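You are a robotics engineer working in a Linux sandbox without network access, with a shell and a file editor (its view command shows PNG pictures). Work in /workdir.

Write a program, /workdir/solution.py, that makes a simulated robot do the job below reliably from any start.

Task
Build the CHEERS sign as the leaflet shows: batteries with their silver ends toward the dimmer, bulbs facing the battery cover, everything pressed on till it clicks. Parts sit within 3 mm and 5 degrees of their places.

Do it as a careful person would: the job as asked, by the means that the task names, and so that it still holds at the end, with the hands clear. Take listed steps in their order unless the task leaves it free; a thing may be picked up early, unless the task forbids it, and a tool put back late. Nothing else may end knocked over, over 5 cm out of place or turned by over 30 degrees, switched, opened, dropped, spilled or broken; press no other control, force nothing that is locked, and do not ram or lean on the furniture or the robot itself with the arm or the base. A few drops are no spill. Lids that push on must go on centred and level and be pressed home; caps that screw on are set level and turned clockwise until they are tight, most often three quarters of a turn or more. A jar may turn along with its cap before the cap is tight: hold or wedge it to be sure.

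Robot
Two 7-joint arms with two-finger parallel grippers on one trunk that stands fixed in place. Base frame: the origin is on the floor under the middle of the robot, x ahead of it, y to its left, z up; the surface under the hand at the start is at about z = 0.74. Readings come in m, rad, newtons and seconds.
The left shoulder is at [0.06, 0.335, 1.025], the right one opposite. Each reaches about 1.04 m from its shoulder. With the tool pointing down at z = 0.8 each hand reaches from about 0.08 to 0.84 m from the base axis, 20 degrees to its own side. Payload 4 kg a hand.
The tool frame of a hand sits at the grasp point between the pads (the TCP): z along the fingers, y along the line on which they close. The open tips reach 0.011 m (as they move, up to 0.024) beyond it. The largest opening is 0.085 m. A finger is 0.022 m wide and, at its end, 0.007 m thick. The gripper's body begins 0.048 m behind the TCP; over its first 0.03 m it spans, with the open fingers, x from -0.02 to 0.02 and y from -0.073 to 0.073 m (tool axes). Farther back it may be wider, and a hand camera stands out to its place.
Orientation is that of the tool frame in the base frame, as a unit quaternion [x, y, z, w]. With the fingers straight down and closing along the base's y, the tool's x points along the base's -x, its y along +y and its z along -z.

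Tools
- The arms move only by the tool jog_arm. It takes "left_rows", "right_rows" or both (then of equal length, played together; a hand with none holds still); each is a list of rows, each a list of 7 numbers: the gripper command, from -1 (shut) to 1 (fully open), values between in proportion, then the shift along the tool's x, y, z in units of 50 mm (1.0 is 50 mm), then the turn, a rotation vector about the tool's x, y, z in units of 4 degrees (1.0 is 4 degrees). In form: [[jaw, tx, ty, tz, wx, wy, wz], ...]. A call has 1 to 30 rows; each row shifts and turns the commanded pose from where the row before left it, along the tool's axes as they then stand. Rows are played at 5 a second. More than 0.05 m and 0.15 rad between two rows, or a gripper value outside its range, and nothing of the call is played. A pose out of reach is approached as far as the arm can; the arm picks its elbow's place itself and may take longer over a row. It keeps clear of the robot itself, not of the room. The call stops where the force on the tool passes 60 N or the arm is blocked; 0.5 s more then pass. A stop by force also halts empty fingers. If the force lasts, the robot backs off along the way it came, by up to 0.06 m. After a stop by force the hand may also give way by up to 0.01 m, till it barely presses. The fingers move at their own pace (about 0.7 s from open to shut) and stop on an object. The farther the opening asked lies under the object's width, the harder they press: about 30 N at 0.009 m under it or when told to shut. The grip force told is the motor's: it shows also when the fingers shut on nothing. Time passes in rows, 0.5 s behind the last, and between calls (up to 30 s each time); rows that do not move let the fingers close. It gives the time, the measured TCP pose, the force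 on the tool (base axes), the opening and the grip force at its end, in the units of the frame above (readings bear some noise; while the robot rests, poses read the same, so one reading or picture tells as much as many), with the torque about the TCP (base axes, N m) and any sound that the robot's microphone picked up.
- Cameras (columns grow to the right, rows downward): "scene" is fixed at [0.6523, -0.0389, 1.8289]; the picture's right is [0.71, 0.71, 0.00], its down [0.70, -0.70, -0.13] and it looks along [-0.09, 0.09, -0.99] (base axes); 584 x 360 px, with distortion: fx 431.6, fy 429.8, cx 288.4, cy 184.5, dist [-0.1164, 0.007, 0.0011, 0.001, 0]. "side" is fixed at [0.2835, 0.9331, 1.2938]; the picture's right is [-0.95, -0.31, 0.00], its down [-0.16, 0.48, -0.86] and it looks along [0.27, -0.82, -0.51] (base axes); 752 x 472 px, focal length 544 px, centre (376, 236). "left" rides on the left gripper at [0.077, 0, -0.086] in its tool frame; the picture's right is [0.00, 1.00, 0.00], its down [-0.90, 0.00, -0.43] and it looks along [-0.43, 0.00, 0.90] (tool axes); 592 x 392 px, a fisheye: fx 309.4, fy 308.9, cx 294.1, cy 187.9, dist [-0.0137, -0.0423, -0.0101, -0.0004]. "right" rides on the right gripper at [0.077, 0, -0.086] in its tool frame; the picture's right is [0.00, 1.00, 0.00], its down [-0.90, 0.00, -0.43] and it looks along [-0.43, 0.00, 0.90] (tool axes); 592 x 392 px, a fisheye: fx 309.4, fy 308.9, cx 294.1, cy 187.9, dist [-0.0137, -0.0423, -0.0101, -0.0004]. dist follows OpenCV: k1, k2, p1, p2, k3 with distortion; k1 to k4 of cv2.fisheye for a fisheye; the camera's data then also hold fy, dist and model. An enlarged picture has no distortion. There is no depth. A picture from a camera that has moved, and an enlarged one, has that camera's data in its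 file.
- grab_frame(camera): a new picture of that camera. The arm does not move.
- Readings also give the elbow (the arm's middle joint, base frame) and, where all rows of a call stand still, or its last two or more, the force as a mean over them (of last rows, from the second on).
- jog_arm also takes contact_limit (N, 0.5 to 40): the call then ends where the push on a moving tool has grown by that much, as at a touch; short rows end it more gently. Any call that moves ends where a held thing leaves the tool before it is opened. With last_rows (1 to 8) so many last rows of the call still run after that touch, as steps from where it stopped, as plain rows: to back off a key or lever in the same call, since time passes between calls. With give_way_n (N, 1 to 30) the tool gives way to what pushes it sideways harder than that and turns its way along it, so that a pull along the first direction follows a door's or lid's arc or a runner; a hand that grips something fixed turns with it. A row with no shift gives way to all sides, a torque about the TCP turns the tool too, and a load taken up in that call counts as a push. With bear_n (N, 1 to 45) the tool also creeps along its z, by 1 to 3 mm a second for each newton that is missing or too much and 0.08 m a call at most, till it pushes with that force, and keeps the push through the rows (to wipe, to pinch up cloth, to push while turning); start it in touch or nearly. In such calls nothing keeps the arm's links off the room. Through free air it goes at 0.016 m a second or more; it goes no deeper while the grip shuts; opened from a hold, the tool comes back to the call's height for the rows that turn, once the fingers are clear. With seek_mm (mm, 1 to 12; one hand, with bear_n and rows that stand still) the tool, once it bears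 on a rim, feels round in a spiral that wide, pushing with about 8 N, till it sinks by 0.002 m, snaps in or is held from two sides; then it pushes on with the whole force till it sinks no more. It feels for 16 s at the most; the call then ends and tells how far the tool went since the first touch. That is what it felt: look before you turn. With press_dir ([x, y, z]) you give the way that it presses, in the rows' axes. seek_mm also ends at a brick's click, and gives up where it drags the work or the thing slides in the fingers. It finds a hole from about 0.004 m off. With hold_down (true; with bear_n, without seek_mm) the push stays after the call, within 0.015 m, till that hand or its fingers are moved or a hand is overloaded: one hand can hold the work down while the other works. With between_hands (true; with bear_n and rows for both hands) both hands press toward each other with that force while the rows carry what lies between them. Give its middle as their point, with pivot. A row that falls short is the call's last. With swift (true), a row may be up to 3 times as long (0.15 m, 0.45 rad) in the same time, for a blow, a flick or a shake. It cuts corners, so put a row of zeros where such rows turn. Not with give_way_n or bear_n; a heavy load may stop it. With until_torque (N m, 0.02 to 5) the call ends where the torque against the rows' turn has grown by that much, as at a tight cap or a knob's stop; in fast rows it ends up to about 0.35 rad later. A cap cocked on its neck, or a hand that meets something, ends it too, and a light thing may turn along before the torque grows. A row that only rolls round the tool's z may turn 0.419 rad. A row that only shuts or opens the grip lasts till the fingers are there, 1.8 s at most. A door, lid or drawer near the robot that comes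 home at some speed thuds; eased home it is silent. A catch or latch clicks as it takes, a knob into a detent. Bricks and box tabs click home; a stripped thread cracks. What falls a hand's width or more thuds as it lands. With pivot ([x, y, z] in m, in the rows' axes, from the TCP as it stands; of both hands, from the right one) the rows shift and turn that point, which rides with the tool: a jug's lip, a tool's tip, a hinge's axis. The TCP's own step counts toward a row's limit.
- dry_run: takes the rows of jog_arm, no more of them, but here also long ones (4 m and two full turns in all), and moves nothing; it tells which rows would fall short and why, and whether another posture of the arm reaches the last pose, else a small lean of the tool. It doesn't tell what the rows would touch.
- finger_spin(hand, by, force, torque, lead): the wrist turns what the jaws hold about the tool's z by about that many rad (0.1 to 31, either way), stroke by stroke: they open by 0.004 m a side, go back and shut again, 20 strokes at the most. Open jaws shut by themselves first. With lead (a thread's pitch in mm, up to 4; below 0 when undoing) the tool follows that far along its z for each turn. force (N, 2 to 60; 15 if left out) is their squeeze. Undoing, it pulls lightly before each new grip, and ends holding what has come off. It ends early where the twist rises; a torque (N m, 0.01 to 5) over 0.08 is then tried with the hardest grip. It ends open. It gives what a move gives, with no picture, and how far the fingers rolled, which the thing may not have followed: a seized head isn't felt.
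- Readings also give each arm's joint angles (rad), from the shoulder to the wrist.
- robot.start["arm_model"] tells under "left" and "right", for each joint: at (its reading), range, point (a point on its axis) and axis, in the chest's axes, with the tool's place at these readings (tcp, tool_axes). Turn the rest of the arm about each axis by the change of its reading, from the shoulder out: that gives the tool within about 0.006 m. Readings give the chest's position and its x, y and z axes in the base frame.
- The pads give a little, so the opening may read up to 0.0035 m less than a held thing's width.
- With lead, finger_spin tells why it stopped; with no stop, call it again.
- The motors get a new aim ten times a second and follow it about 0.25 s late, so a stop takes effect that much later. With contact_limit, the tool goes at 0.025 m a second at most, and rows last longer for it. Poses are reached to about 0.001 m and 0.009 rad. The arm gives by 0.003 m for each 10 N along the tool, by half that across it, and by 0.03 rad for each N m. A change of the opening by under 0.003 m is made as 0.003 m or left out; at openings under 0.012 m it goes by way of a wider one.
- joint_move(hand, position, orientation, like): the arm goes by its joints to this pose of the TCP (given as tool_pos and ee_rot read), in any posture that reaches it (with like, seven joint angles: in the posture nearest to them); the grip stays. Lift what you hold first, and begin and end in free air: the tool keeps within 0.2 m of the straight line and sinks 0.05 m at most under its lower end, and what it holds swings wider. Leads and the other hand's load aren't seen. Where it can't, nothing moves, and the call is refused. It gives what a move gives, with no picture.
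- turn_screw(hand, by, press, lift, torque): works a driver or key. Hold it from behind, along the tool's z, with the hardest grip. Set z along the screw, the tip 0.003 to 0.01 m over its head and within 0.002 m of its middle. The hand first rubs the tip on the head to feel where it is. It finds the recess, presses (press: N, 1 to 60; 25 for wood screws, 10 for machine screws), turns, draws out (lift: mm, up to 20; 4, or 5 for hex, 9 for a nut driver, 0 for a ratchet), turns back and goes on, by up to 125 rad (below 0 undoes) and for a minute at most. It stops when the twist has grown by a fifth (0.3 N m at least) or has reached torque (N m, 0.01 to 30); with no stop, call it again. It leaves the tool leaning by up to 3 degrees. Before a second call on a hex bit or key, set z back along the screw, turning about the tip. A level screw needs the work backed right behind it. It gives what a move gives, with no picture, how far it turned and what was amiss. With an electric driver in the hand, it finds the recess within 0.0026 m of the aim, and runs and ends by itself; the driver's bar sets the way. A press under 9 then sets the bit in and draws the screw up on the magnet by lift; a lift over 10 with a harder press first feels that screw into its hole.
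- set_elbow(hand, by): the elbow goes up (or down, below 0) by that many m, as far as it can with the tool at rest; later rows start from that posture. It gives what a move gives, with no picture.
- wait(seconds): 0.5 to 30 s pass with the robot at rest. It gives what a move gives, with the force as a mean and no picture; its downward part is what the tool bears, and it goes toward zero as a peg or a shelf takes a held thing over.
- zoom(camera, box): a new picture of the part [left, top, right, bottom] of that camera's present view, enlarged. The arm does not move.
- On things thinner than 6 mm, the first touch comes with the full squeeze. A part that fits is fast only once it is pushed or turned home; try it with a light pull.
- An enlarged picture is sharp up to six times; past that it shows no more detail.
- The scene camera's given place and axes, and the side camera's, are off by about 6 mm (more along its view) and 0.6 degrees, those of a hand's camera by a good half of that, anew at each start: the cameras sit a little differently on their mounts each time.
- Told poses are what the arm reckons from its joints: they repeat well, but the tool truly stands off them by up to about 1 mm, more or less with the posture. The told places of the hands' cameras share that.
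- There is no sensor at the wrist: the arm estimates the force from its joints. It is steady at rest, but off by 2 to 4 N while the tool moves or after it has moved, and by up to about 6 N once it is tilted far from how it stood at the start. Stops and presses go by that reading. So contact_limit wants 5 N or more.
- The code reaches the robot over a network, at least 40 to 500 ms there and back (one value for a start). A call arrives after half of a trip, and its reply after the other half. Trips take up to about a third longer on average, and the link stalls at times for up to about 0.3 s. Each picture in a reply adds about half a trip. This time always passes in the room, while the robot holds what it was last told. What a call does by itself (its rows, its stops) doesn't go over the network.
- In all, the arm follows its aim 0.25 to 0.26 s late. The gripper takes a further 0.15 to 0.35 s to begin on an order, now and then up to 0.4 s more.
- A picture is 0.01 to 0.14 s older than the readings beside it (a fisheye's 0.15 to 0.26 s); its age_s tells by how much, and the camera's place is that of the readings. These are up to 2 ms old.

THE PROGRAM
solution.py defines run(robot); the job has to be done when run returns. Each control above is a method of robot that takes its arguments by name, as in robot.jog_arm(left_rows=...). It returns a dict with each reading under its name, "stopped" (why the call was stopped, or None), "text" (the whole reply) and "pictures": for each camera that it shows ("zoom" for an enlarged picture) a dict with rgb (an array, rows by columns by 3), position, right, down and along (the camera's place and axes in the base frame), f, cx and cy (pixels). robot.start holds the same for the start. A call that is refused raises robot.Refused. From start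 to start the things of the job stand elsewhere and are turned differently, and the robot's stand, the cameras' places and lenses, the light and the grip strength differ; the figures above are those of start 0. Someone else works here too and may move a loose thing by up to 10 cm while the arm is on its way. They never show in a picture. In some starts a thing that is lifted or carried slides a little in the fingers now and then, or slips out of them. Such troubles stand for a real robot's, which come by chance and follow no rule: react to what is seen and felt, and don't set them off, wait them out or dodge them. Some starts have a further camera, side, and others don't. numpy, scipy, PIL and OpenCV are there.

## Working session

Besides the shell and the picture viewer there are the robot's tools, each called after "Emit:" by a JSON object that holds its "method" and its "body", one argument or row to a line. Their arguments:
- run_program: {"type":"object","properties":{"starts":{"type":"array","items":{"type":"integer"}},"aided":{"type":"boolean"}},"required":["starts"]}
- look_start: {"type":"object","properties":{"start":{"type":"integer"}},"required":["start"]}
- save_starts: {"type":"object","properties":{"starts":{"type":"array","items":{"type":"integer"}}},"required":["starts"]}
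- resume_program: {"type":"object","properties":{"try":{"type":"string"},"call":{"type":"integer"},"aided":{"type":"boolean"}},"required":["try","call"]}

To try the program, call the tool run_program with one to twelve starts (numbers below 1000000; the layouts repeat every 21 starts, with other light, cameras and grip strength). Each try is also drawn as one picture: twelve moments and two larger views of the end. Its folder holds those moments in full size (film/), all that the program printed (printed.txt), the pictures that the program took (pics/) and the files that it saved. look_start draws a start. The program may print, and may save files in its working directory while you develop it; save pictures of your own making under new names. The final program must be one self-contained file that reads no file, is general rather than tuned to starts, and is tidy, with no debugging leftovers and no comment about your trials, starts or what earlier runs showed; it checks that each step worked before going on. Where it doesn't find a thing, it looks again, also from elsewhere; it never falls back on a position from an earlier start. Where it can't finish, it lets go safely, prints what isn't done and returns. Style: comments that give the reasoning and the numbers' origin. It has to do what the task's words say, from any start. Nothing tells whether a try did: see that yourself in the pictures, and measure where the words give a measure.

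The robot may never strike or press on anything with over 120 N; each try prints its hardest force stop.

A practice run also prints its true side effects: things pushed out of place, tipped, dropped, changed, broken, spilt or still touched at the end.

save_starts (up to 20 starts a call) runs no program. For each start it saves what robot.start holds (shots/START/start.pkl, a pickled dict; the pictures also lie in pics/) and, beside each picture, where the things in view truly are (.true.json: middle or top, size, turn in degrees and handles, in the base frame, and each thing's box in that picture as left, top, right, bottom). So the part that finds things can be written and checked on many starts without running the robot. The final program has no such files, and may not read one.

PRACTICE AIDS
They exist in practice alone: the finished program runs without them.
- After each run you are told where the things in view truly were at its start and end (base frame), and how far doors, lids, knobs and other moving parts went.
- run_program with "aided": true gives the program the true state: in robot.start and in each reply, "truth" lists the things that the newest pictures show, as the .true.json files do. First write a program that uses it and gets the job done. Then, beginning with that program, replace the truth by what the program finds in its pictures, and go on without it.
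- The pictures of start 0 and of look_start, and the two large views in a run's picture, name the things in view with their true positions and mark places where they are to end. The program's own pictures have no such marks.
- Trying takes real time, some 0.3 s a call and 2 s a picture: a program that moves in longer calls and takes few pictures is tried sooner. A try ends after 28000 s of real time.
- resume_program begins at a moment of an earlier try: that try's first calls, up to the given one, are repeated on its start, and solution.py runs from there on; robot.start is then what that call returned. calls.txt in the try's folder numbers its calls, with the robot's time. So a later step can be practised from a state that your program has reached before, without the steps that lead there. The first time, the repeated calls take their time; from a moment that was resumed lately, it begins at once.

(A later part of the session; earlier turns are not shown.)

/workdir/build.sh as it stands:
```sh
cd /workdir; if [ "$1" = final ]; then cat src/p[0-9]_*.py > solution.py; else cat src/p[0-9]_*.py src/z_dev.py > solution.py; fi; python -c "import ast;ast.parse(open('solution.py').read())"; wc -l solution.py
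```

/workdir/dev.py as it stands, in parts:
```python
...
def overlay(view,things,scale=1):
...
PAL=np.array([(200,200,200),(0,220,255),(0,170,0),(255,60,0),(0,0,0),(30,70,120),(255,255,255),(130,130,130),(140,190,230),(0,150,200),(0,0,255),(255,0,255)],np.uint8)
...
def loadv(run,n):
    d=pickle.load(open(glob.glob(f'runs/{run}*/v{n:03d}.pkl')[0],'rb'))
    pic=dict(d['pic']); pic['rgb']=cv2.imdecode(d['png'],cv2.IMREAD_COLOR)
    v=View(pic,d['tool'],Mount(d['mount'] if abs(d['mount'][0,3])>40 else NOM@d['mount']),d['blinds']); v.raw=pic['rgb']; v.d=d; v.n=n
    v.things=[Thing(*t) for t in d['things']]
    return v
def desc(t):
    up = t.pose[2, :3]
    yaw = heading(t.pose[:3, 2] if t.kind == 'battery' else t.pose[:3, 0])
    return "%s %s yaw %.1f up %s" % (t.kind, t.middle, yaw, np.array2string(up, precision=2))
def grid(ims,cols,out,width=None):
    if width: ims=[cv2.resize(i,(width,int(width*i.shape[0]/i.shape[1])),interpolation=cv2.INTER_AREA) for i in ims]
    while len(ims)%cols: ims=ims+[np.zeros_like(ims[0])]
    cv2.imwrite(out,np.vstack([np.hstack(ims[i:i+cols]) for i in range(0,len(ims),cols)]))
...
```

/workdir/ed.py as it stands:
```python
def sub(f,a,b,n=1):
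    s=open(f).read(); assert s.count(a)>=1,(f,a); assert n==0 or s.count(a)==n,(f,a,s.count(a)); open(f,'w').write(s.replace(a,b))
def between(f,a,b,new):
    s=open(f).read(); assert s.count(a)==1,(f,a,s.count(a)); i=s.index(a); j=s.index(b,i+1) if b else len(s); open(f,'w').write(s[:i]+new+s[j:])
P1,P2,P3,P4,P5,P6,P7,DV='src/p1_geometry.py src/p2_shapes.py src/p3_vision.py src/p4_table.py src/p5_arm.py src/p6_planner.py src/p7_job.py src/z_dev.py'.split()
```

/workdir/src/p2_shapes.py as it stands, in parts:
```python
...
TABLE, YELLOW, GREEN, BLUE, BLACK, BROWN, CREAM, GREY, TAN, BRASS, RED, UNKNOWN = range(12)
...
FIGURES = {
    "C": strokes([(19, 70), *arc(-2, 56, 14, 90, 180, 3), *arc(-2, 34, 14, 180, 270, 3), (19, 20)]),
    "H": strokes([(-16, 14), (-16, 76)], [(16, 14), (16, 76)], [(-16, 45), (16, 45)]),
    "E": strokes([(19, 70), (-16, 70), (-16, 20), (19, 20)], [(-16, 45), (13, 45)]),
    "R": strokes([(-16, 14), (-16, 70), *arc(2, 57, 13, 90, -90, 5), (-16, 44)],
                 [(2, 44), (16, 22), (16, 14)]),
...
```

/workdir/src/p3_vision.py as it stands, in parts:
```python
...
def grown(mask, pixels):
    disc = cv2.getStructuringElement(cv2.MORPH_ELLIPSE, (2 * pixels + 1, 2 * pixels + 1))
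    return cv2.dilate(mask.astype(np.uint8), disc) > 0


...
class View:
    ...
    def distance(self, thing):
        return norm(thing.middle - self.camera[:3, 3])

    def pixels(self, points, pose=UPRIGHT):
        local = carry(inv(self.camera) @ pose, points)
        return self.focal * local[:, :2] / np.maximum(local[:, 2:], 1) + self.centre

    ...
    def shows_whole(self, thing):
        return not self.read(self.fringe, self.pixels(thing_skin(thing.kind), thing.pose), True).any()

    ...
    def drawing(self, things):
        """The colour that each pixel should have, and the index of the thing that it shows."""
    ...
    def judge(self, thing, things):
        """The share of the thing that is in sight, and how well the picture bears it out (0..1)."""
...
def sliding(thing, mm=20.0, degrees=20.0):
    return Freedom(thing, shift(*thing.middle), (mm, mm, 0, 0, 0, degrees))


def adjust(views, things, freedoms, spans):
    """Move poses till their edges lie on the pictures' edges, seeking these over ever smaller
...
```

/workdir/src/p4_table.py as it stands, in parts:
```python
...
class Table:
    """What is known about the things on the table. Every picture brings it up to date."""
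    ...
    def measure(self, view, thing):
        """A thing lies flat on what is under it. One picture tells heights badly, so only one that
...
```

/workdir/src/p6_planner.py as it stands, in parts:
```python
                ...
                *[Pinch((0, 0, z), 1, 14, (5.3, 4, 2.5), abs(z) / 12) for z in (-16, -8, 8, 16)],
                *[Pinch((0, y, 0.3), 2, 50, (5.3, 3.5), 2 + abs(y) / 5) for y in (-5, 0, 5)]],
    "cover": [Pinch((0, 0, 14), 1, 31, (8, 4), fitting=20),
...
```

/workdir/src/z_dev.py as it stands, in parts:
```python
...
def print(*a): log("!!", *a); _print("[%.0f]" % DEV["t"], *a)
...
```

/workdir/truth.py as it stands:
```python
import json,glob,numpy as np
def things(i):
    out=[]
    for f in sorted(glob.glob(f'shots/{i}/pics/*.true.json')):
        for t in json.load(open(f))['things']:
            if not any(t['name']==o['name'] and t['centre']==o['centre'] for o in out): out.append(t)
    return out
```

View /workdir/v/a.png

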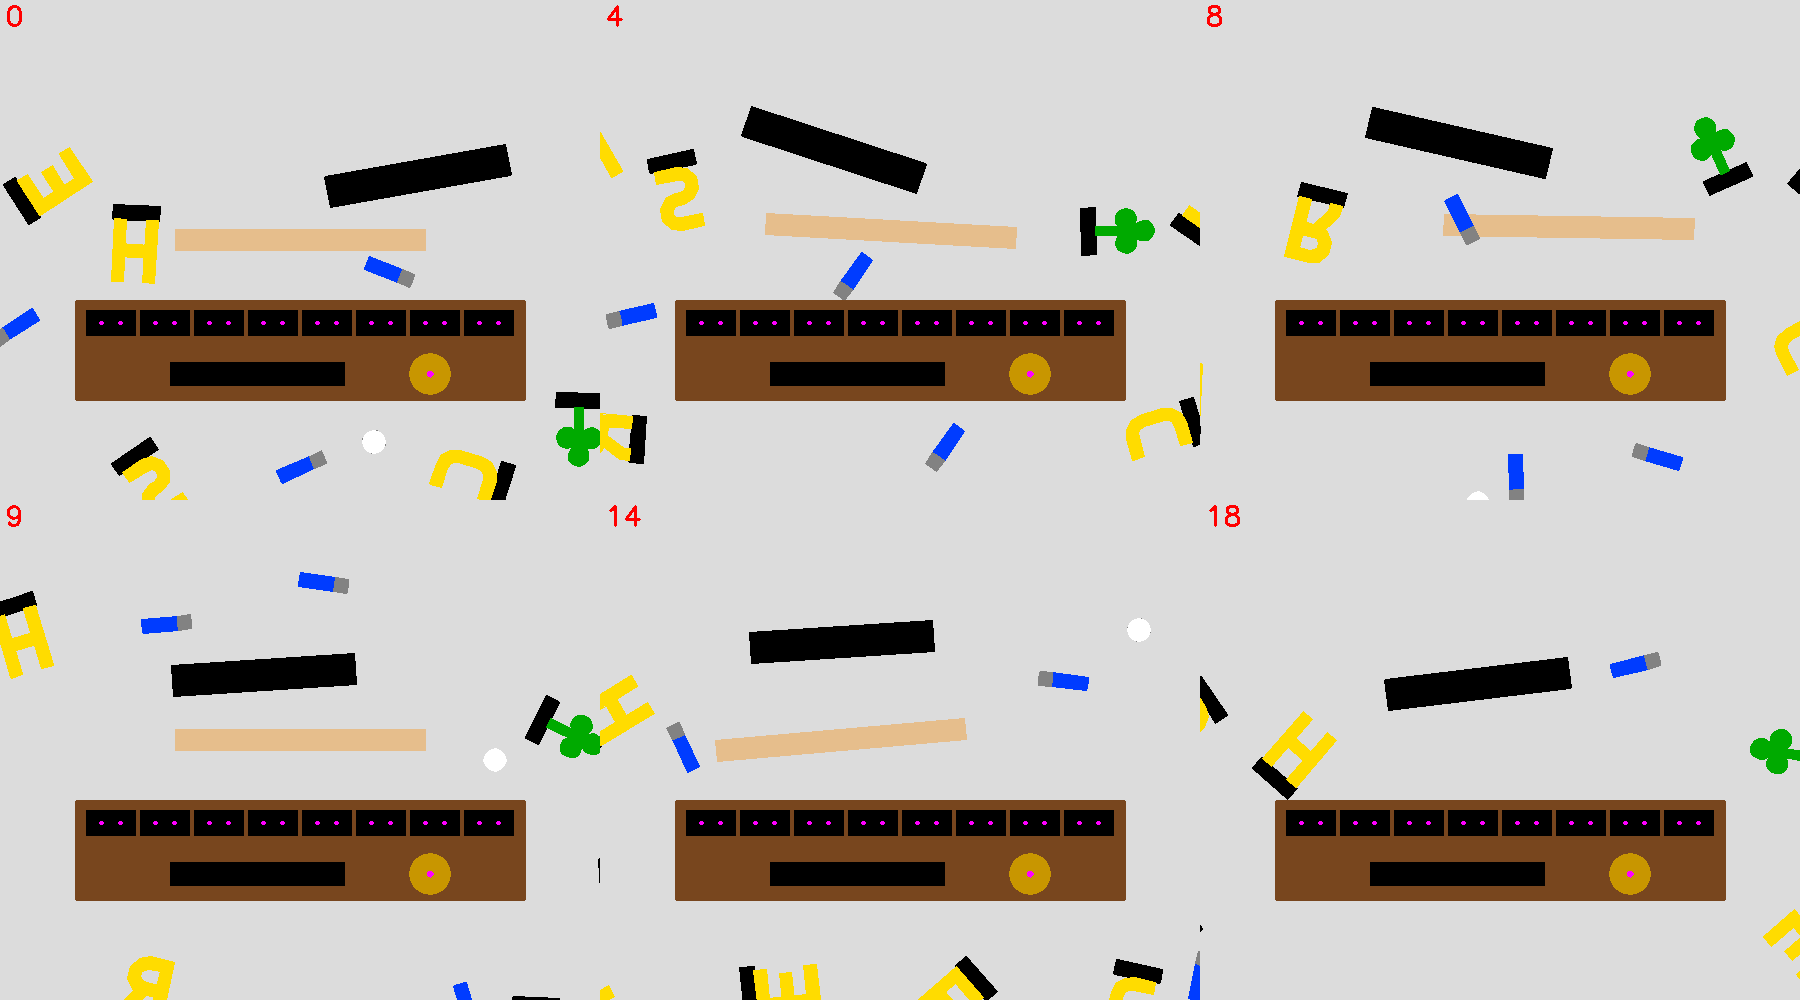

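```bash
cd /workdir && export OMP_NUM_THREADS=1 && python - <<'E'
from dev import *
import truth
for i in (9,18):
    for t in truth.things(i):
        if t['name'] in('battery','leaflet','sign base','battery cover'): print(i,t['name'],t['centre'],t['size'],t['yaw'],t.get('tilt'))
E
python t3.py "[9]" v | head -8
```

```text
9 battery [0.822, 0.226, 0.747] [0.05, 0.014, 0.014] -98.0 0
9 battery [0.397, 0.083, 0.747] [0.05, 0.014, 0.014] -164.0 0
9 battery [0.781, 0.383, 0.747] [0.05, 0.014, 0.014] -85.0 0
9 battery cover [0.73, 0.286, 0.751] [0.184, 0.031, 0.023] -86.0 0
9 sign base [0.555, 0.25, 0.762] [0.45, 0.1, 0.045] -90.0 0
18 battery [0.425, 0.161, 0.747] [0.05, 0.014, 0.014] -129.0 0
18 battery [0.79, -0.086, 0.747] [0.05, 0.014, 0.014] -76.0 0
18 battery [0.708, -0.354, 0.747] [0.05, 0.014, 0.014] -41.0 0
18 battery cover [0.771, 0.072, 0.751] [0.184, 0.031, 0.023] -83.0 0
18 sign base [0.605, 0.05, 0.762] [0.45, 0.1, 0.045] -90.0 0
battery left Pinch(middle=(0, 0, 0), axis=1, width=14, depths=(5.3, 4, 2.5), cost=0, fitting=10, leeway=2.5) slant 6 0 [780.97 383.35 747.  ] [531.   351.35 777.  ] [-0.07  1.13  0.    0.64  0.    1.26  1.56] [-0.05  0.58  0.    1.69  0.    0.87  1.62]
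battery left Pinch(middle=(0, 0, 0), axis=1, width=14, depths=(5.3, 4, 2.5), cost=0, fitting=10, leeway=2.5) slant 0 0 [397.34  83.1  747.  ] [531.   293.35 777.  ] [0.63 0.55 0.   1.91 0.   0.68 2.23] [0.08 0.59 0.   1.69 0.   0.86 1.49]
battery left Pinch(middle=(0, 0, 14), axis=1, width=31, depths=(8, 4), cost=0, fitting=20, leeway=7) slant 0 0 [730. 286. 751.] [375.  290.  751.5] [0.06 1.07 0.   0.77 0.   1.3  1.44] [-0.03  0.4  -0.2   2.22  0.15  0.54  2.34]
cover left Pinch(middle=(0, 0, 14), axis=1, width=31, depths=(8, 4), cost=0, fitting=20, leeway=7) slant 0 0 [375.  290.  751.5] [531.  293.  777.5] [-0.03  0.4  -0.2   2.22  0.15  0.54  2.34] [0.08 0.59 0.   1.69 0.   0.86 1.49]
knob left Pinch(middle=(0, 0, 10), axis=1, width=22.4, depths=(7, 4, 2), cost=0, fitting=28, leeway=7) slant 0 0 [645.   55.  748.6] [531.  120.  774.6] [0.44 1.   0.   0.94 0.   1.2  0.35] [0.42 0.67 0.   1.53 0.   0.94 0.89]
shamrock right Pinch(middle=(0, 0, 13), axis=0, width=47, depths=(8, 3.5, 1.5), cost=0, fitting=0, leeway=7) slant 33 59 [672.02 -18.96 750.7 ] [405.   210.   776.45] [ 0.2   0.9  -0.2   1.36 -0.51  0.54 -1.92] [ 0.34  1.12 -0.4   1.37 -0.9   0.92  2.22]
shamrock left Pinch(middle=(0, -0.7, 50), axis=1, width=17.5, depths=(10,), cost=0, fitting=20, leeway=7) slant 0 0 [405.   210.   776.45] [582.   439.   802.45] [ 0.33  0.38  0.    2.04  0.    0.72 -0.85] [-0.21  0.66  0.    1.42  0.    1.06 -1.36]
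C right Pinch(middle=(0, 0, 13), axis=0, width=47, depths=(8, 3.5, 1.5), cost=0, fitting=0, leeway=7) slant 0 0 [369.    15.   750.64] [435.   170.   750.64] [ 0.8   0.65  0.    1.7   0.    0.79 -0.83] [ 0.89  0.92  0.    1.12 -0.    1.11 -1.94]
```

```bash
cd /workdir && export OMP_NUM_THREADS=1 && python - <<'E'
from ed import *
sub(P6,'(5.3, 3.5), 2 + abs(y) / 5)','(5.3, 3.5, 1.8), 2 + abs(y) / 5)')
E
sh build.sh; (python t3.py "[0,9]" > v/t3a.txt 2>&1 &  python t3.py "[18,14]" > v/t3b.txt 2>&1; wait); cat v/t3a.txt v/t3b.txt
```

```text
1744 solution.py
0 bat:L0 bat:L0 bat:R6/6TTL0 cov:L0 kno:L0 sha:R1L0 C:R1L0 H:L1L1L0 E:R1L0 E:L1L1L0 R:L1L0 S:L1L1R0 sha:R1L0 | 14s max 6.6 trav 304 legs 79
9 bat:L0/6 bat:L0 bat:L6tL0 cov:L0 kno:L0 sha:R1L0 C:R1L1L0 H:L1L0 E:L1L0 E:R1L0 R:L1L1L0 S:L1L0 sha:R1R1L0 | 9s max 1.4 trav 310 legs 85
18 bat:L0 bat:R0 bat:R6tL0 cov:L0/6 kno:R0 sha:R1L0 C:R1L0 H:L2tR1L0 E:L1L0 E:R1L0 R:L1L1R0 S:L1R0 sha:R1R0 | 10s max 1.8 trav 305 legs 79
14 bat:L0/6 bat:L3L0 bat:L6tL0 cov:L0/11 kno:L0 sha:R1L0 C:R1L0 H:L3L1L0 E:L1L0 E:L1L1L0 R:L1L1L0 S:L1L0 sha:R1L1R0 | 11s max 2.1 trav 318 legs 96
```

Emit:
{"method": "run_program", "body": {
  "starts": [0,1,2,3,4,5],
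  "aided": true
}}

```text
start 0: the program ran to its end; ended at 411 s after 217 calls; force stops 0; side effects: none; picture: runs/013_start0/film.png
truly, at the start (base frame, m): battery middle [0.633, 0.06, 0.747], turned -111.0 degrees; battery middle [0.577, 0.435, 0.747], turned 123.0 degrees; battery middle [0.438, 0.148, 0.747], turned -66.0 degrees; battery cover middle [0.729, 0.032, 0.751], turned 100.0 degrees; dimmer knob middle [0.463, 0.076, 0.749], turned 169.0 degrees; shamrock middle [0.475, -0.129, 0.751], turned -91.0 degrees; c letter middle [0.428, -0.022, 0.751], turned 163.0 degrees; h letter middle [0.661, 0.315, 0.751], turned -93.0 degrees; e letter middle [0.721, 0.402, 0.751], turned 33.0 degrees; e letter middle [0.58, -0.291, 0.751], turned -113.0 degrees; r letter middle [0.596, 0.516, 0.751], turned 72.0 degrees; s letter middle [0.423, 0.298, 0.751], turned -56.0 degrees; shamrock middle [0.345, -0.157, 0.751], turned 93.0 degrees; sign base middle [0.555, 0.15, 0.762], turned -90.0 degrees; cell rest middle [0.665, 0.15, 0.743], turned -90.0 degrees
truly, at the end (base frame, m): battery middle [0.531, 0.135, 0.777], turned -90.0 degrees; battery middle [0.531, 0.193, 0.777], turned -90.0 degrees; battery middle [0.531, 0.251, 0.777], turned -90.0 degrees; battery cover middle [0.531, 0.193, 0.778], turned 90.0 degrees; dimmer knob middle [0.531, 0.02, 0.775], turned -171.0 degrees; shamrock middle [0.46, -0.22, 0.751], turned -90.0 degrees; c letter middle [0.428, -0.022, 0.751], turned 163.0 degrees; h letter middle [0.661, 0.315, 0.751], turned -93.0 degrees; e letter middle [0.721, 0.402, 0.751], turned 33.0 degrees; e letter middle [0.58, -0.291, 0.751], turned -113.0 degrees; r letter middle [0.596, 0.516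, 0.751], turned 72.0 degrees; s letter middle [0.423, 0.298, 0.751], turned -56.0 degrees; shamrock middle [0.405, -0.169, 0.751], turned 90.0 degrees; sign base middle [0.555, 0.15, 0.762], turned -90.0 degrees
[366] Setback: the shamrock lies otherwise than was thought
[388] Setback: it found no way there; nothing moved
[388] Setback: it found no way there; nothing moved
[388] Setback: it found no way there; nothing moved
[388] Setback: it found no way there; nothing moved
[388] Setback: it found no way there; nothing moved
[388] Setback: it found no way there; nothing moved
[388] Setback: it found no way there; nothing moved
[388] Setback: it found no way there; nothing moved
[388] Setback: it found no way there; nothing moved
[388] Setback: it found no way there; nothing moved
[388] Setback: it found no way there; nothing moved
[388] Not fitted: shamrock, C, H, E, E, R, S, shamrock
[411] END pictures 39

start 1: the program ran to its end; ended at 848 s after 414 calls; force stops 0; side effects: none; picture: runs/013_start1/film.png
truly, at the start (base frame, m): battery middle [0.74, 0.235, 0.747], turned 94.0 degrees; battery middle [0.775, -0.142, 0.747], turned -82.0 degrees; battery middle [0.786, 0.355, 0.747], turned 135.0 degrees; battery cover middle [0.778, 0.092, 0.751], turned -76.0 degrees; dimmer knob middle [0.443, 0.051, 0.749], turned 35.0 degrees; shamrock middle [0.762, -0.047, 0.751], turned 102.0 degrees; c letter middle [0.671, -0.148, 0.751], turned -178.0 degrees; h letter middle [0.492, 0.553, 0.751], turned -47.0 degrees; e letter middle [0.732, 0.463, 0.751], turned 12.0 degrees; e letter middle [0.477, -0.262, 0.751], turned 4.0 degrees; r letter middle [0.672, 0.353, 0.751], turned 154.0 degrees; s letter middle [0.525, 0.42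, 0.751], turned -164.0 degrees; shamrock middle [0.426, -0.379, 0.751], turned 109.0 degrees; sign base middle [0.555, 0.1, 0.762], turned -90.0 degrees; cell rest middle [0.665, 0.1, 0.743], turned -90.0 degrees; leaflet middle [0.941, 0.105, 0.873], turned -91.0 degrees
truly, at the end (base frame, m): battery middle [0.531, 0.201, 0.777], turned -90.0 degrees; battery middle [0.531, 0.085, 0.777], turned -90.0 degrees; battery middle [0.531, 0.143, 0.777], turned -90.0 degrees; battery cover middle [0.531, 0.143, 0.778], turned -90.0 degrees; dimmer knob middle [0.531, -0.03, 0.775], turned 7.0 degrees; shamrock middle [0.762, -0.047, 0.751], turned 102.0 degrees; c letter middle [0.582, 0.235, 0.804], turned -91.0 degrees; h letter middle [0.582, 0.181, 0.804], turned -90.0 degrees; e letter middle [0.582, 0.127, 0.804], turned -90.0 degrees; e letter middle [0.407, -0.262, 0.751], turned 60.0 degrees; r letter middle [0.672, 0.353, 0.751], turned 154.0 degrees; s letter middle [0.525, 0.42, 0.751], turned -164.0 degrees; shamrock middle [0.582, 0.289, 0.802], turned -90.0 degrees; sign base middle [0.555, 0.1, 0.762], turned -90.0 degrees
[822] Setback: it found no way there; nothing moved
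[822] Setback: it found no way there; nothing moved
[822] Setback: it found no way there; nothing moved
[822] Setback: it found no way there; nothing moved
[822] Setback: it found no way there; nothing moved
[822] Setback: it found no way there; nothing moved
[822] Setback: it found no way there; nothing moved
[822] Setback: it found no way there; nothing moved
[822] Setback: it found no way there; nothing moved
[822] Setback: it found no way there; nothing moved
[822] Setback: it found no way there; nothing moved
[822] Setback: it found no way there; nothing moved
[822] Not fitted: E, R, S, shamrock
[848] END pictures 62

start 2: the program ran to its end; ended at 891 s after 387 calls; force stops 0; side effects: none; picture: runs/013_start2/film.png
truly, at the start (base frame, m): battery middle [0.711, 0.333, 0.747], turned 42.0 degrees; battery middle [0.708, 0.415, 0.747], turned 161.0 degrees; battery middle [0.394, 0.076, 0.747], turned -98.0 degrees; battery cover middle [0.73, 0.15, 0.751], turned -90.0 degrees; dimmer knob middle [0.801, 0.139, 0.749], turned -45.0 degrees; shamrock middle [0.572, -0.276, 0.751], turned -95.0 degrees; c letter middle [0.642, -0.132, 0.751], turned 129.0 degrees; h letter middle [0.481, 0.491, 0.751], turned 21.0 degrees; e letter middle [0.438, 0.371, 0.751], turned 164.0 degrees; e letter middle [0.423, 0.15, 0.751], turned -93.0 degrees; r letter middle [0.627, 0.489, 0.751], turned 37.0 degrees; s letter middle [0.451, 0.25, 0.751], turned -161.0 degrees; shamrock middle [0.485, -0.158, 0.751], turned -123.0 degrees; sign base middle [0.555, 0.15, 0.762], turned -90.0 degrees; cell rest middle [0.665, 0.15, 0.743], turned -90.0 degrees
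truly, at the end (base frame, m): battery middle [0.532, 0.251, 0.777], turned -90.0 degrees; battery middle [0.531, 0.135, 0.777], turned -90.0 degrees; battery middle [0.532, 0.193, 0.777], turned -90.0 degrees; battery cover middle [0.531, 0.193, 0.778], turned -90.0 degrees; dimmer knob middle [0.531, 0.02, 0.775], turned -58.0 degrees; shamrock middle [0.572, -0.276, 0.751], turned -95.0 degrees; c letter middle [0.582, 0.285, 0.804], turned -89.0 degrees; h letter middle [0.376, 0.31, 0.778], turned 150.0 degrees; e letter middle [0.438, 0.371, 0.751], turned 164.0 degrees; e letter middle [0.423, 0.15, 0.751], turned -93.0 degrees; r letter middle [0.627, 0.489, 0.751], turned 37.0 degrees; s letter middle [0.451, 0.25, 0.751], turned -161.0 degrees; shamrock middle [0.582, 0.339, 0.802], turned -90.0 degrees; sign base middle [0.555, 0.15, 0.762], turned -90.0 degrees
[688] Setback: it found no way there; nothing moved
[690] Setback: it found no way there; nothing moved
[735] Setback: the H is not where it was
[772] Setback: the H is not where it was
[809] Setback: the H is not where it was
[847] Setback: the H is not where it was
[884] Setback: the H is not where it was
[884] Setback: no way was found to bring the H to its place
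[884] Setback: no way was found to bring the H to its place
[884] Setback: no way was found to bring the H to its place
[884] Setback: no way was found to bring the H to its place
[884] Setback: no way was found to bring the H to its place
[884] Not fitted: H, E, E, R, S, shamrock
[891] END pictures 70

start 3: the program ran to its end; ended at 474 s after 232 calls; force stops 0; side effects: none; picture: runs/013_start3/film.png
truly, at the start (base frame, m): battery middle [0.754, 0.099, 0.747], turned 150.0 degrees; battery middle [0.774, -0.092, 0.747], turned -31.0 degrees; battery middle [0.45, 0.087, 0.747], turned 97.0 degrees; battery cover middle [0.757, 0.263, 0.751], turned 92.0 degrees; dimmer knob middle [0.62, -0.172, 0.749], turned -170.0 degrees; shamrock middle [0.42, -0.026, 0.751], turned -28.0 degrees; c letter middle [0.705, -0.173, 0.751], turned 132.0 degrees; h letter middle [0.456, 0.429, 0.751], turned -85.0 degrees; e letter middle [0.447, 0.156, 0.751], turned 157.0 degrees; e letter middle [0.758, -0.015, 0.751], turned 78.0 degrees; r letter middle [0.671, 0.306, 0.751], turned 84.0 degrees; s letter middle [0.581, 0.364, 0.751], turned 9.0 degrees; shamrock middle [0.451, -0.189, 0.751], turned 99.0 degrees; sign base middle [0.555, 0.1, 0.762], turned -90.0 degrees; cell rest middle [0.665, 0.1, 0.743], turned -90.0 degrees
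truly, at the end (base frame, m): battery middle [0.531, 0.143, 0.777], turned -90.0 degrees; battery middle [0.532, 0.085, 0.777], turned -90.0 degrees; battery middle [0.531, 0.201, 0.777], turned -91.0 degrees; battery cover middle [0.531, 0.143, 0.778], turned 90.0 degrees; dimmer knob middle [0.531, -0.03, 0.775], turned -158.0 degrees; shamrock middle [0.406, -0.02, 0.751], turned 60.0 degrees; c letter middle [0.705, -0.173, 0.751], turned 132.0 degrees; h letter middle [0.456, 0.429, 0.751], turned -85.0 degrees; e letter middle [0.447, 0.156, 0.751], turned 157.0 degrees; e letter middle [0.758, -0.015, 0.751], turned 78.0 degrees; r letter middle [0.671, 0.306, 0.751], turned 84.0 degrees; s letter middle [0.581, 0.364, 0.751], turned 9.0 degrees; shamrock middle [0.451, -0.189, 0.751], turned 99.0 degrees; sign base middle [0.555, 0.1, 0.762], turned -90.0 degrees
[446] Setback: it found no way there; nothing moved
[446] Setback: it found no way there; nothing moved
[446] Setback: it found no way there; nothing moved
[446] Setback: it found no way there; nothing moved
[446] Setback: it found no way there; nothing moved
[446] Setback: it found no way there; nothing moved
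[446] Setback: it found no way there; nothing moved
[446] Setback: it found no way there; nothing moved
[446] Setback: it found no way there; nothing moved
[446] Setback: it found no way there; nothing moved
[446] Setback: it found no way there; nothing moved
[446] Setback: it found no way there; nothing moved
[446] Not fitted: shamrock, C, H, E, E, R, S, shamrock
[474] END pictures 40

start 4: the program ran to its end; ended at 1316 s after 645 calls; force stops 0; side effects: none; picture: runs/013_start4/film.png
truly, at the start (base frame, m): battery middle [0.639, 0.419, 0.747], turned 103.0 degrees; battery middle [0.678, 0.197, 0.747], turned 145.0 degrees; battery middle [0.507, 0.105, 0.747], turned 145.0 degrees; battery cover middle [0.805, 0.216, 0.751], turned -108.0 degrees; dimmer knob middle [0.443, 0.0, 0.749], turned -170.0 degrees; shamrock middle [0.667, -0.269, 0.751], turned 34.0 degrees; c letter middle [0.524, -0.114, 0.751], turned -163.0 degrees; h letter middle [0.805, 0.466, 0.751], turned -59.0 degrees; e letter middle [0.669, 0.526, 0.751], turned 2.0 degrees; e letter middle [0.748, -0.162, 0.751], turned 55.0 degrees; r letter middle [0.518, 0.443, 0.751], turned 176.0 degrees; s letter middle [0.763, 0.372, 0.751], turned -78.0 degrees; shamrock middle [0.724, -0.068, 0.751], turned 1.0 degrees; sign base middle [0.605, 0.15, 0.762], turned -90.0 degrees; cell rest middle [0.724, 0.159, 0.743], turned -93.0 degrees
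truly, at the end (base frame, m): battery middle [0.581, 0.193, 0.777], turned -89.0 degrees; battery middle [0.581, 0.135, 0.777], turned -90.0 degrees; battery middle [0.581, 0.251, 0.777], turned -89.0 degrees; battery cover middle [0.581, 0.193, 0.778], turned -90.0 degrees; dimmer knob middle [0.581, 0.02, 0.775], turned 179.0 degrees; shamrock middle [0.632, -0.039, 0.802], turned -90.0 degrees; c letter middle [0.632, 0.285, 0.804], turned -89.0 degrees; h letter middle [0.632, 0.231, 0.804], turned -89.0 degrees; e letter middle [0.632, 0.177, 0.804], turned -90.0 degrees; e letter middle [0.632, 0.123, 0.804], turned -90.0 degrees; r letter middle [0.632, 0.069, 0.804], turned -90.0 degrees; s letter middle [0.632, 0.015, 0.804], turned -90.0 degrees; shamrock middle [0.632, 0.339, 0.802], turned -89.0 degrees; sign base middle [0.605, 0.15, 0.762], turned -90.0 degrees
[417] Setback: the base has been moved
[1096] Setback: the S has slipped out of the fingers
[1127] Setback: it found no way there; nothing moved
[1316] END pictures 93

start 5: the program ran to its end; ended at 1524 s after 679 calls; force stops 0; side effects: none; picture: runs/013_start5/film.png
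truly, at the start (base frame, m): battery middle [0.756, 0.255, 0.747], turned -1.0 degrees; battery middle [0.75, 0.18, 0.754], turned 4.0 degrees; battery middle [0.752, 0.342, 0.747], turned -23.0 degrees; battery cover middle [0.824, 0.102, 0.751], turned -89.0 degrees; dimmer knob middle [0.813, 0.332, 0.749], turned -68.0 degrees; shamrock middle [0.704, -0.217, 0.751], turned 0.0 degrees; c letter middle [0.708, -0.31, 0.751], turned 100.0 degrees; h letter middle [0.83, 0.404, 0.751], turned 91.0 degrees; e letter middle [0.496, 0.166, 0.751], turned 1.0 degrees; e letter middle [0.49, 0.053, 0.751], turned 71.0 degrees; r letter middle [0.624, 0.399, 0.751], turned -105.0 degrees; s letter middle [0.759, 0.512, 0.751], turned 42.0 degrees; shamrock middle [0.462, -0.263, 0.751], turned 26.0 degrees
truly, at the end (base frame, m): battery middle [0.631, 0.085, 0.777], turned -90.0 degrees; battery middle [0.631, 0.201, 0.777], turned -90.0 degrees; battery middle [0.631, 0.143, 0.777], turned -90.0 degrees; battery cover middle [0.631, 0.143, 0.778], turned -90.0 degrees; dimmer knob middle [0.631, -0.03, 0.775], turned -112.0 degrees; shamrock middle [0.682, 0.289, 0.802], turned -90.0 degrees; c letter middle [0.682, 0.235, 0.804], turned -90.0 degrees; h letter middle [0.682, 0.181, 0.804], turned -90.0 degrees; e letter middle [0.682, 0.127, 0.804], turned -90.0 degrees; e letter middle [0.682, 0.073, 0.804], turned -90.0 degrees; r letter middle [0.682, 0.019, 0.804], turned -90.0 degrees; s letter middle [0.682, -0.035, 0.804], turned -90.0 degrees; shamrock middle [0.682, -0.089, 0.802], turned -90.0 degrees
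[998] Setback: the E lies otherwise than was thought
[1524] END pictures 95
```

```bash
cd /workdir; for s in 0 1 3; do echo == $s; grep -v "confirmed\|truth" runs/013_start$s/log.txt | grep -B7 -m1 "no way there" | cut -c1-200; grep -n "joint_move" runs/013_start$s/calls.txt | tail -8 | cut -c1-330 | head -3; done; tail -25 runs/013_start0/calls.txt | cut -c1-300
```

```text
== 0
[ 346.2]       press 25 {} True [-0.6 -0.4 -4.1]
[ 350.8] TAKE right shamrock [ 475.5 -129.   750.7] yaw -90.7 up [ 0.    1.   -0.03] pinch 1 slant 33 lean 0 open 61
[ 365.8]    v37  - lost shamrock [ 475.5 -129.   750.7] yaw 89.3 up [ 0.   -1.   -0.03]
[ 365.8] !! Setback: the shamrock lies otherwise than was thought
[ 365.8] TAKE right shamrock [ 344.7 -157.2  750.7] yaw 92.4 up [ 0.    1.   -0.03] pinch 1 slant 33 lean 0 open 61
[ 384.6]       lower h 0.3 False err [-0.1 -0.5] [ 0.1 -0.   0.3]
[ 388.4]  PUT shamrock [405.  190.7 776.5] yaw 180.0 up [0. 0. 1.]
[ 388.4] !! Setback: it found no way there; nothing moved
180:180 356.4 s joint_move
181:181 359.9 s joint_move
182:182 363.3 s joint_move
== 1
[ 792.8]       ~ jog_arm {'bear_n': 25} heard: snap
[ 792.8]       press 25 {} True [ 0.1 -0.9  0.6]
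[ 798.0]    v60  * moved knob [630.9  78.  748.6] yaw 8.6 up [0. 0. 1.] [-0.3  4.9  0. ]
[ 798.0] TAKE right E [ 478.1 -262.1  750.6] yaw 4.7 up [ 0.    1.   -0.03] pinch 1 slant 33 lean 0 open 61
[ 808.7]    v61  base True [ 0.5  3.2  0.   0.   0.  -0.4] 0.37 0.61
[ 818.0]       lower h -0.4 False err [-0.4  0.1] [ 0.   0.  -0.2]
[ 821.9]  PUT E [406.7 -21.4 778. ] yaw -150.0 up [0. 0. 1.]
[ 821.9] !! Setback: it found no way there; nothing moved
365:365 769.4 s joint_move
366:366 773.1 s joint_move
367:367 774.2 s joint_move
== 3
[ 415.8]       ~ jog_arm {'contact_limit': 6} stopped in row 8 (right hand): touch
[ 415.8]       lower h 2.0 False err [-0.1  0. ] [-0.   0.1  0.1]
[ 418.5]       ~ jog_arm {'bear_n': 25} heard: snap
[ 418.5]       press 25 {} True [ 0.4  0.6 -0.4]
[ 423.1] TAKE right shamrock [420.1 -26.8 750.7] yaw -27.7 up [ 0.    1.   -0.03] pinch 1 slant 33 lean 0 open 61
[ 441.8]       lower h -0.4 True err [-0.1  0.4] [-0.1 -0.1 -0. ]
[ 445.6]  PUT shamrock [346.5 179.7 776.5] yaw -150.0 up [0. 0. 1.]
[ 445.6] !! Setback: it found no way there; nothing moved
161:161 356.2 s joint_move
175:175 383.1 s joint_move
176:176 386.2 s joint_move
182 363.3 s joint_move
183 364.7 s jog_arm
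184 365.8 s wait
185 365.9 s zoom
186 370.6 s joint_move
187 374.2 s joint_move
188 375.0 s jog_arm
189 376.1 s wait
190 376.2 s zoom
191 377.2 s jog_arm
192 378.0 s jog_arm
193 381.8 s jog_arm
194 384.6 s jog_arm
195 386.6 s jog_arm
196 388.4 s jog_arm
197 394.4 s joint_move
198 395.5 s wait
199 395.7 s zoom
200 396.7 s jog_arm
201 400.9 s jog_arm
202 403.9 s jog_arm
203 405.1 s jog_arm
204 407.0 s jog_arm
205 408.0 s joint_move
206 411.1 s joint_move
```

```bash
cd /workdir && grep -v "confirmed\|truth" runs/013_start2/log.txt | awk -F'[][]' '$2>640' | cut -c1-200 | head -60
```

```text
[ 645.6]       lower h 0.6 False err [0.4 0.6] [-0.4  0.1 -0.2]
[ 646.9]    v50  grip [-0.4 -0.  14.4] d [-0.1 -0.   0. ] [0.  0.3 0. ] 0.29 0.96 w 17.5
[ 651.4]       lower h 1.4 False err [0.1 0.1] [-0.2  0.1  0.2]
[ 654.1]       ~ jog_arm {'bear_n': 25} heard: snap
[ 654.1]       press 25 {} True [-0.3  0.3  0.4]
[ 659.4] TAKE left H [481.3 490.3 750.6] yaw 21.2 up [ 0.    1.   -0.03] pinch 1 slant 33 lean 0 open 61
[ 682.9]       lower h 0.4 True err [0.2 0.2] [ 0.   0.3 -0.1]
[ 686.9]  PUT H [374.8 309.9 778. ] yaw 150.0 up [0. 0. 1.]
[ 688.4] !! Setback: it found no way there; nothing moved
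[ 688.4]  PUT H [374.8 309.9 778. ] yaw 150.0 up [0. 0. 1.]
[ 690.2] !! Setback: it found no way there; nothing moved
[ 690.2]  PUT H [374.8 309.9 778. ] yaw 150.0 up [0. 0. 1.]
[ 707.4]    v53  base True [-1.   2.8  0.   0.   0.  -0.1] 0.14 0.98
[ 707.4]    v53  grip [ 0.8 -0.  18.1] d [ 0.5 -0.  -0. ] [ 0.1  0.5 -0.1] 0.78 0.95 w 46.9
[ 716.4]       ~ jog_arm {'contact_limit': 6} stopped in row 10 (left hand): touch
[ 716.4]       lower h 5.2 False err [0.2 1.3] [-0.  -0.  -0.3]
[ 720.1] TAKE left H [374.8 309.9 778. ] yaw 150.0 up [0. 0. 1.] pinch 0 slant 8 lean 0 open 32
[ 734.9]    v54  - lost H [376.3 309.3 778. ] yaw 150.0 up [0. 0. 1.]
[ 734.9]    v54  + new C [377.7 308.4 778. ] yaw -29.9 up [0. 0. 1.] 1.00 0.82
[ 734.9] !! Setback: the H is not where it was
[ 734.9] SEARCH H 0
[ 753.1]    v56  - lost C [374.  310.1 778. ] yaw -27.6 up [0. 0. 1.]
[ 753.1]    v56  + new H [375.4 310.4 778. ] yaw 149.8 up [0. 0. 1.] 1.00 0.85
[ 753.1] IDENTIFY H [375.4 310.4 778. ] yaw 149.8 up [0. 0. 1.]
[ 766.0] TAKE left H [374.6 309.3 778. ] yaw 150.3 up [0. 0. 1.] pinch 0 slant 8 lean 0 open 32
[ 772.2]    v58  - lost H [376.1 309.4 778. ] yaw 150.0 up [0. 0. 1.]
[ 772.2]    v58  + new C [377.6 308.5 778. ] yaw -30.1 up [0. 0. 1.] 1.00 0.81
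[ 772.2] !! Setback: the H is not where it was
[ 772.2] SEARCH H 1
[ 790.3]    v60  - lost C [374.  310.3 778. ] yaw -27.4 up [0. 0. 1.]
[ 790.3]    v60  + new H [375.5 310.6 778. ] yaw 150.0 up [0. 0. 1.] 1.00 0.85
[ 790.3] IDENTIFY H [375.5 310.6 778. ] yaw 150.0 up [0. 0. 1.]
[ 803.3] TAKE left H [374.7 309.4 778. ] yaw 150.4 up [0. 0. 1.] pinch 0 slant 8 lean 0 open 32
[ 809.4]    v62  - lost H [375.9 309.7 778. ] yaw 150.0 up [0. 0. 1.]
[ 809.4]    v62  + new C [377.3 308.8 778. ] yaw -30.0 up [0. 0. 1.] 1.00 0.83
[ 809.4] !! Setback: the H is not where it was
[ 809.4] SEARCH H 2
[ 827.8]    v64  - lost C [373.9 310.  778. ] yaw -27.4 up [0. 0. 1.]
[ 827.8]    v64  + new H [375.5 310.4 778. ] yaw 150.0 up [0. 0. 1.] 1.00 0.84
[ 827.8] IDENTIFY H [375.5 310.4 778. ] yaw 150.0 up [0. 0. 1.]
[ 840.8] TAKE left H [374.9 309.5 778. ] yaw 150.4 up [0. 0. 1.] pinch 0 slant 8 lean 0 open 32
[ 847.0]    v66  - lost H [376.1 309.2 778. ] yaw 149.9 up [0. 0. 1.]
[ 847.0]    v66  + new C [377.5 308.4 778. ] yaw -30.1 up [0. 0. 1.] 1.00 0.78
[ 847.0] !! Setback: the H is not where it was
[ 847.0] SEARCH H 3
[ 865.2]    v68  - lost C [374.3 310.4 778. ] yaw -28.3 up [0. 0. 1.]
[ 865.2]    v68  + new H [375.6 310.5 778. ] yaw 149.8 up [0. 0. 1.] 1.00 0.85
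[ 865.2] IDENTIFY H [375.6 310.5 778. ] yaw 149.8 up [0. 0. 1.]
[ 878.1] TAKE left H [374.5 309.6 778. ] yaw 150.5 up [0. 0. 1.] pinch 0 slant 8 lean 0 open 32
[ 884.2]    v70  - lost H [376.2 309.3 778. ] yaw 150.0 up [0. 0. 1.]
[ 884.2]    v70  + new C [377.7 308.4 778. ] yaw -30.1 up [0. 0. 1.] 1.00 0.79
[ 884.2] !! Setback: the H is not where it was
[ 884.2] !! Setback: no way was found to bring the H to its place
[ 884.2] !! Setback: no way was found to bring the H to its place
[ 884.2] !! Setback: no way was found to bring the H to its place
[ 884.2] !! Setback: no way was found to bring the H to its place
[ 884.2] !! Setback: no way was found to bring the H to its place
[ 884.2] !! Not fitted: H, E, E, R, S, shamrock
[ 890.7] !! END pictures 70
```

```bash
cd /workdir && export OMP_NUM_THREADS=1 && python - <<'E'
from dev import *
ims=[]
for n in (54,57):
    v=loadv('013_start2',n); th=v.things
    t=[x for x in th if x.kind=='H'][0]
    tb=Table(); tb.things=th; tb.base=[x for x in th if x.kind=='base'][0]
    tb.measure(v,t); print(desc(t),v.judge(t,th),t.sided)
    c=v.pixels(t.middle)[0].astype(int); r=130
    o=overlay(v,th,2); ims.append(cv2.getRectSubPix(o,(4*r,4*r),tuple(map(float,2*c))))
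    ims.append(cv2.resize(cv2.getRectSubPix(PAL[v.colours],(2*r,2*r),tuple(map(float,c))),(4*r,4*r),interpolation=cv2.INTER_NEAREST))
grid(ims,2,'v/a.png')
E
```

```text
H [376.26 309.33 778.  ] yaw 150.0 up [0. 0. 1.] (np.float64(1.0), np.float64(0.7517524776408026)) 0.0
H [374.63 309.27 778.  ] yaw 150.3 up [0. 0. 1.] (np.float64(0.8921568627450981), np.float64(0.9564586357039188)) 0.80697537204045
```

View /workdir/v/a.png

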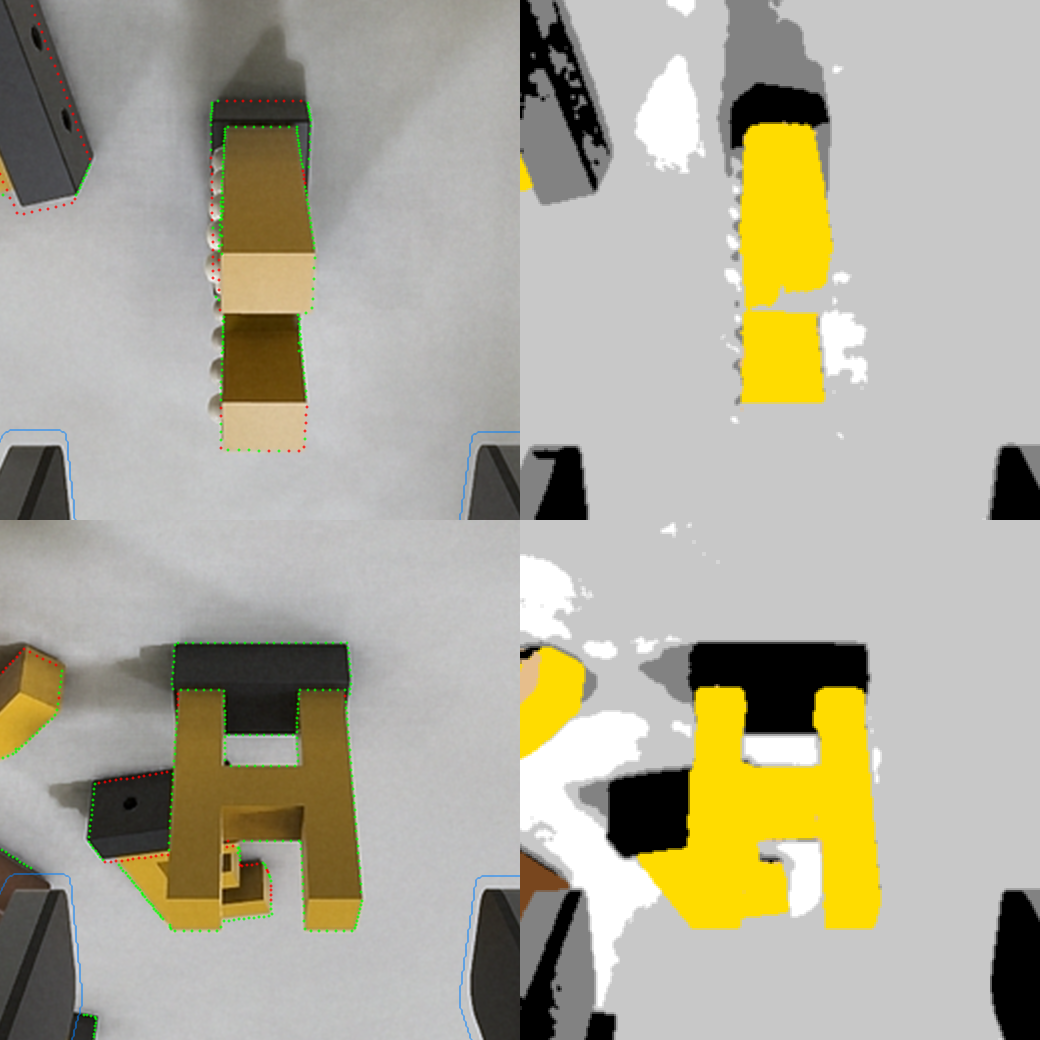

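```bash
cd /workdir && export OMP_NUM_THREADS=1 && cat > cs.py <<'E'
from dev import *
import os
H={k:np.zeros((80,80)) for k in ('Y','Yt','G','Gt','B','Bt')}
for s in (0,1,2,3,4,5):
    N=len(glob.glob(f'runs/013_start{s}/v*.pkl'))
    for n in range(11,N):
        v=loadv(f'013_start{s}',n)
        if v.d['held']: continue
        th=v.things; rgb=cv2.GaussianBlur(v.rgb,(0,0),1.0); r,g,b=np.moveaxis(rgb,-1,0); light=(r+g+b)/3; ch=np.hypot(r-b,g-(r+b)/2)
        for t in th:
            if t.kind in FIGURES and t.seat is None and v.distance(t)<450 and v.shows_whole(t) and v.judge(t,th)[1]>0.7:
                adjust([v],th,[sliding(t)],(4,2,1))
                c,o=v.drawing(th); col=FIGURES[t.kind][0][0]
                m=(o==th.index(t))&(c==col); inner=~grown(~m,3); outer=grown(m,14)&~grown(o!=255,4)
                k='Y' if col==YELLOW else 'G'
                for kk,mm in((k,inner),(k+'t',outer)):
                    H[kk]+=np.histogram2d(ch[mm],light[mm],80,[(0,1.2),(0,1.6)])[0]
ims=[]
for k in 'YG':
    f=lambda h:np.clip(np.log1p(h)*32,0,255)
    im=np.dstack([f(H[k+'t']),f(H[k])*0,f(H[k])]).astype(np.uint8)[::-1]
    im=cv2.resize(im,(800,800),interpolation=cv2.INTER_NEAREST)
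    for l in np.arange(0,1.6,.2): cv2.line(im,(int(l*500),0),(int(l*500),800),(80,80,80)); cv2.putText(im,'%.1f'%l,(int(l*500),795),0,.5,(255,255,255))
    for c in np.arange(0,1.2,.1): y=800-int(c/1.2*800); cv2.line(im,(0,y),(800,y),(80,80,80)); cv2.putText(im,'%.1f'%c,(0,y),0,.5,(255,255,255))
    a=0.4 if k=='Y' else .15; cv2.line(im,(0,800-int(.04/1.2*800)),(800,800-int((.04+a*1.6)/1.2*800)),(0,255,0))
    ims.append(im)
grid(ims,2,'v/a.png')
E
time python cs.py
```

```text
real	0m12.646s
user	0m12.039s
sys	0m0.692s
```

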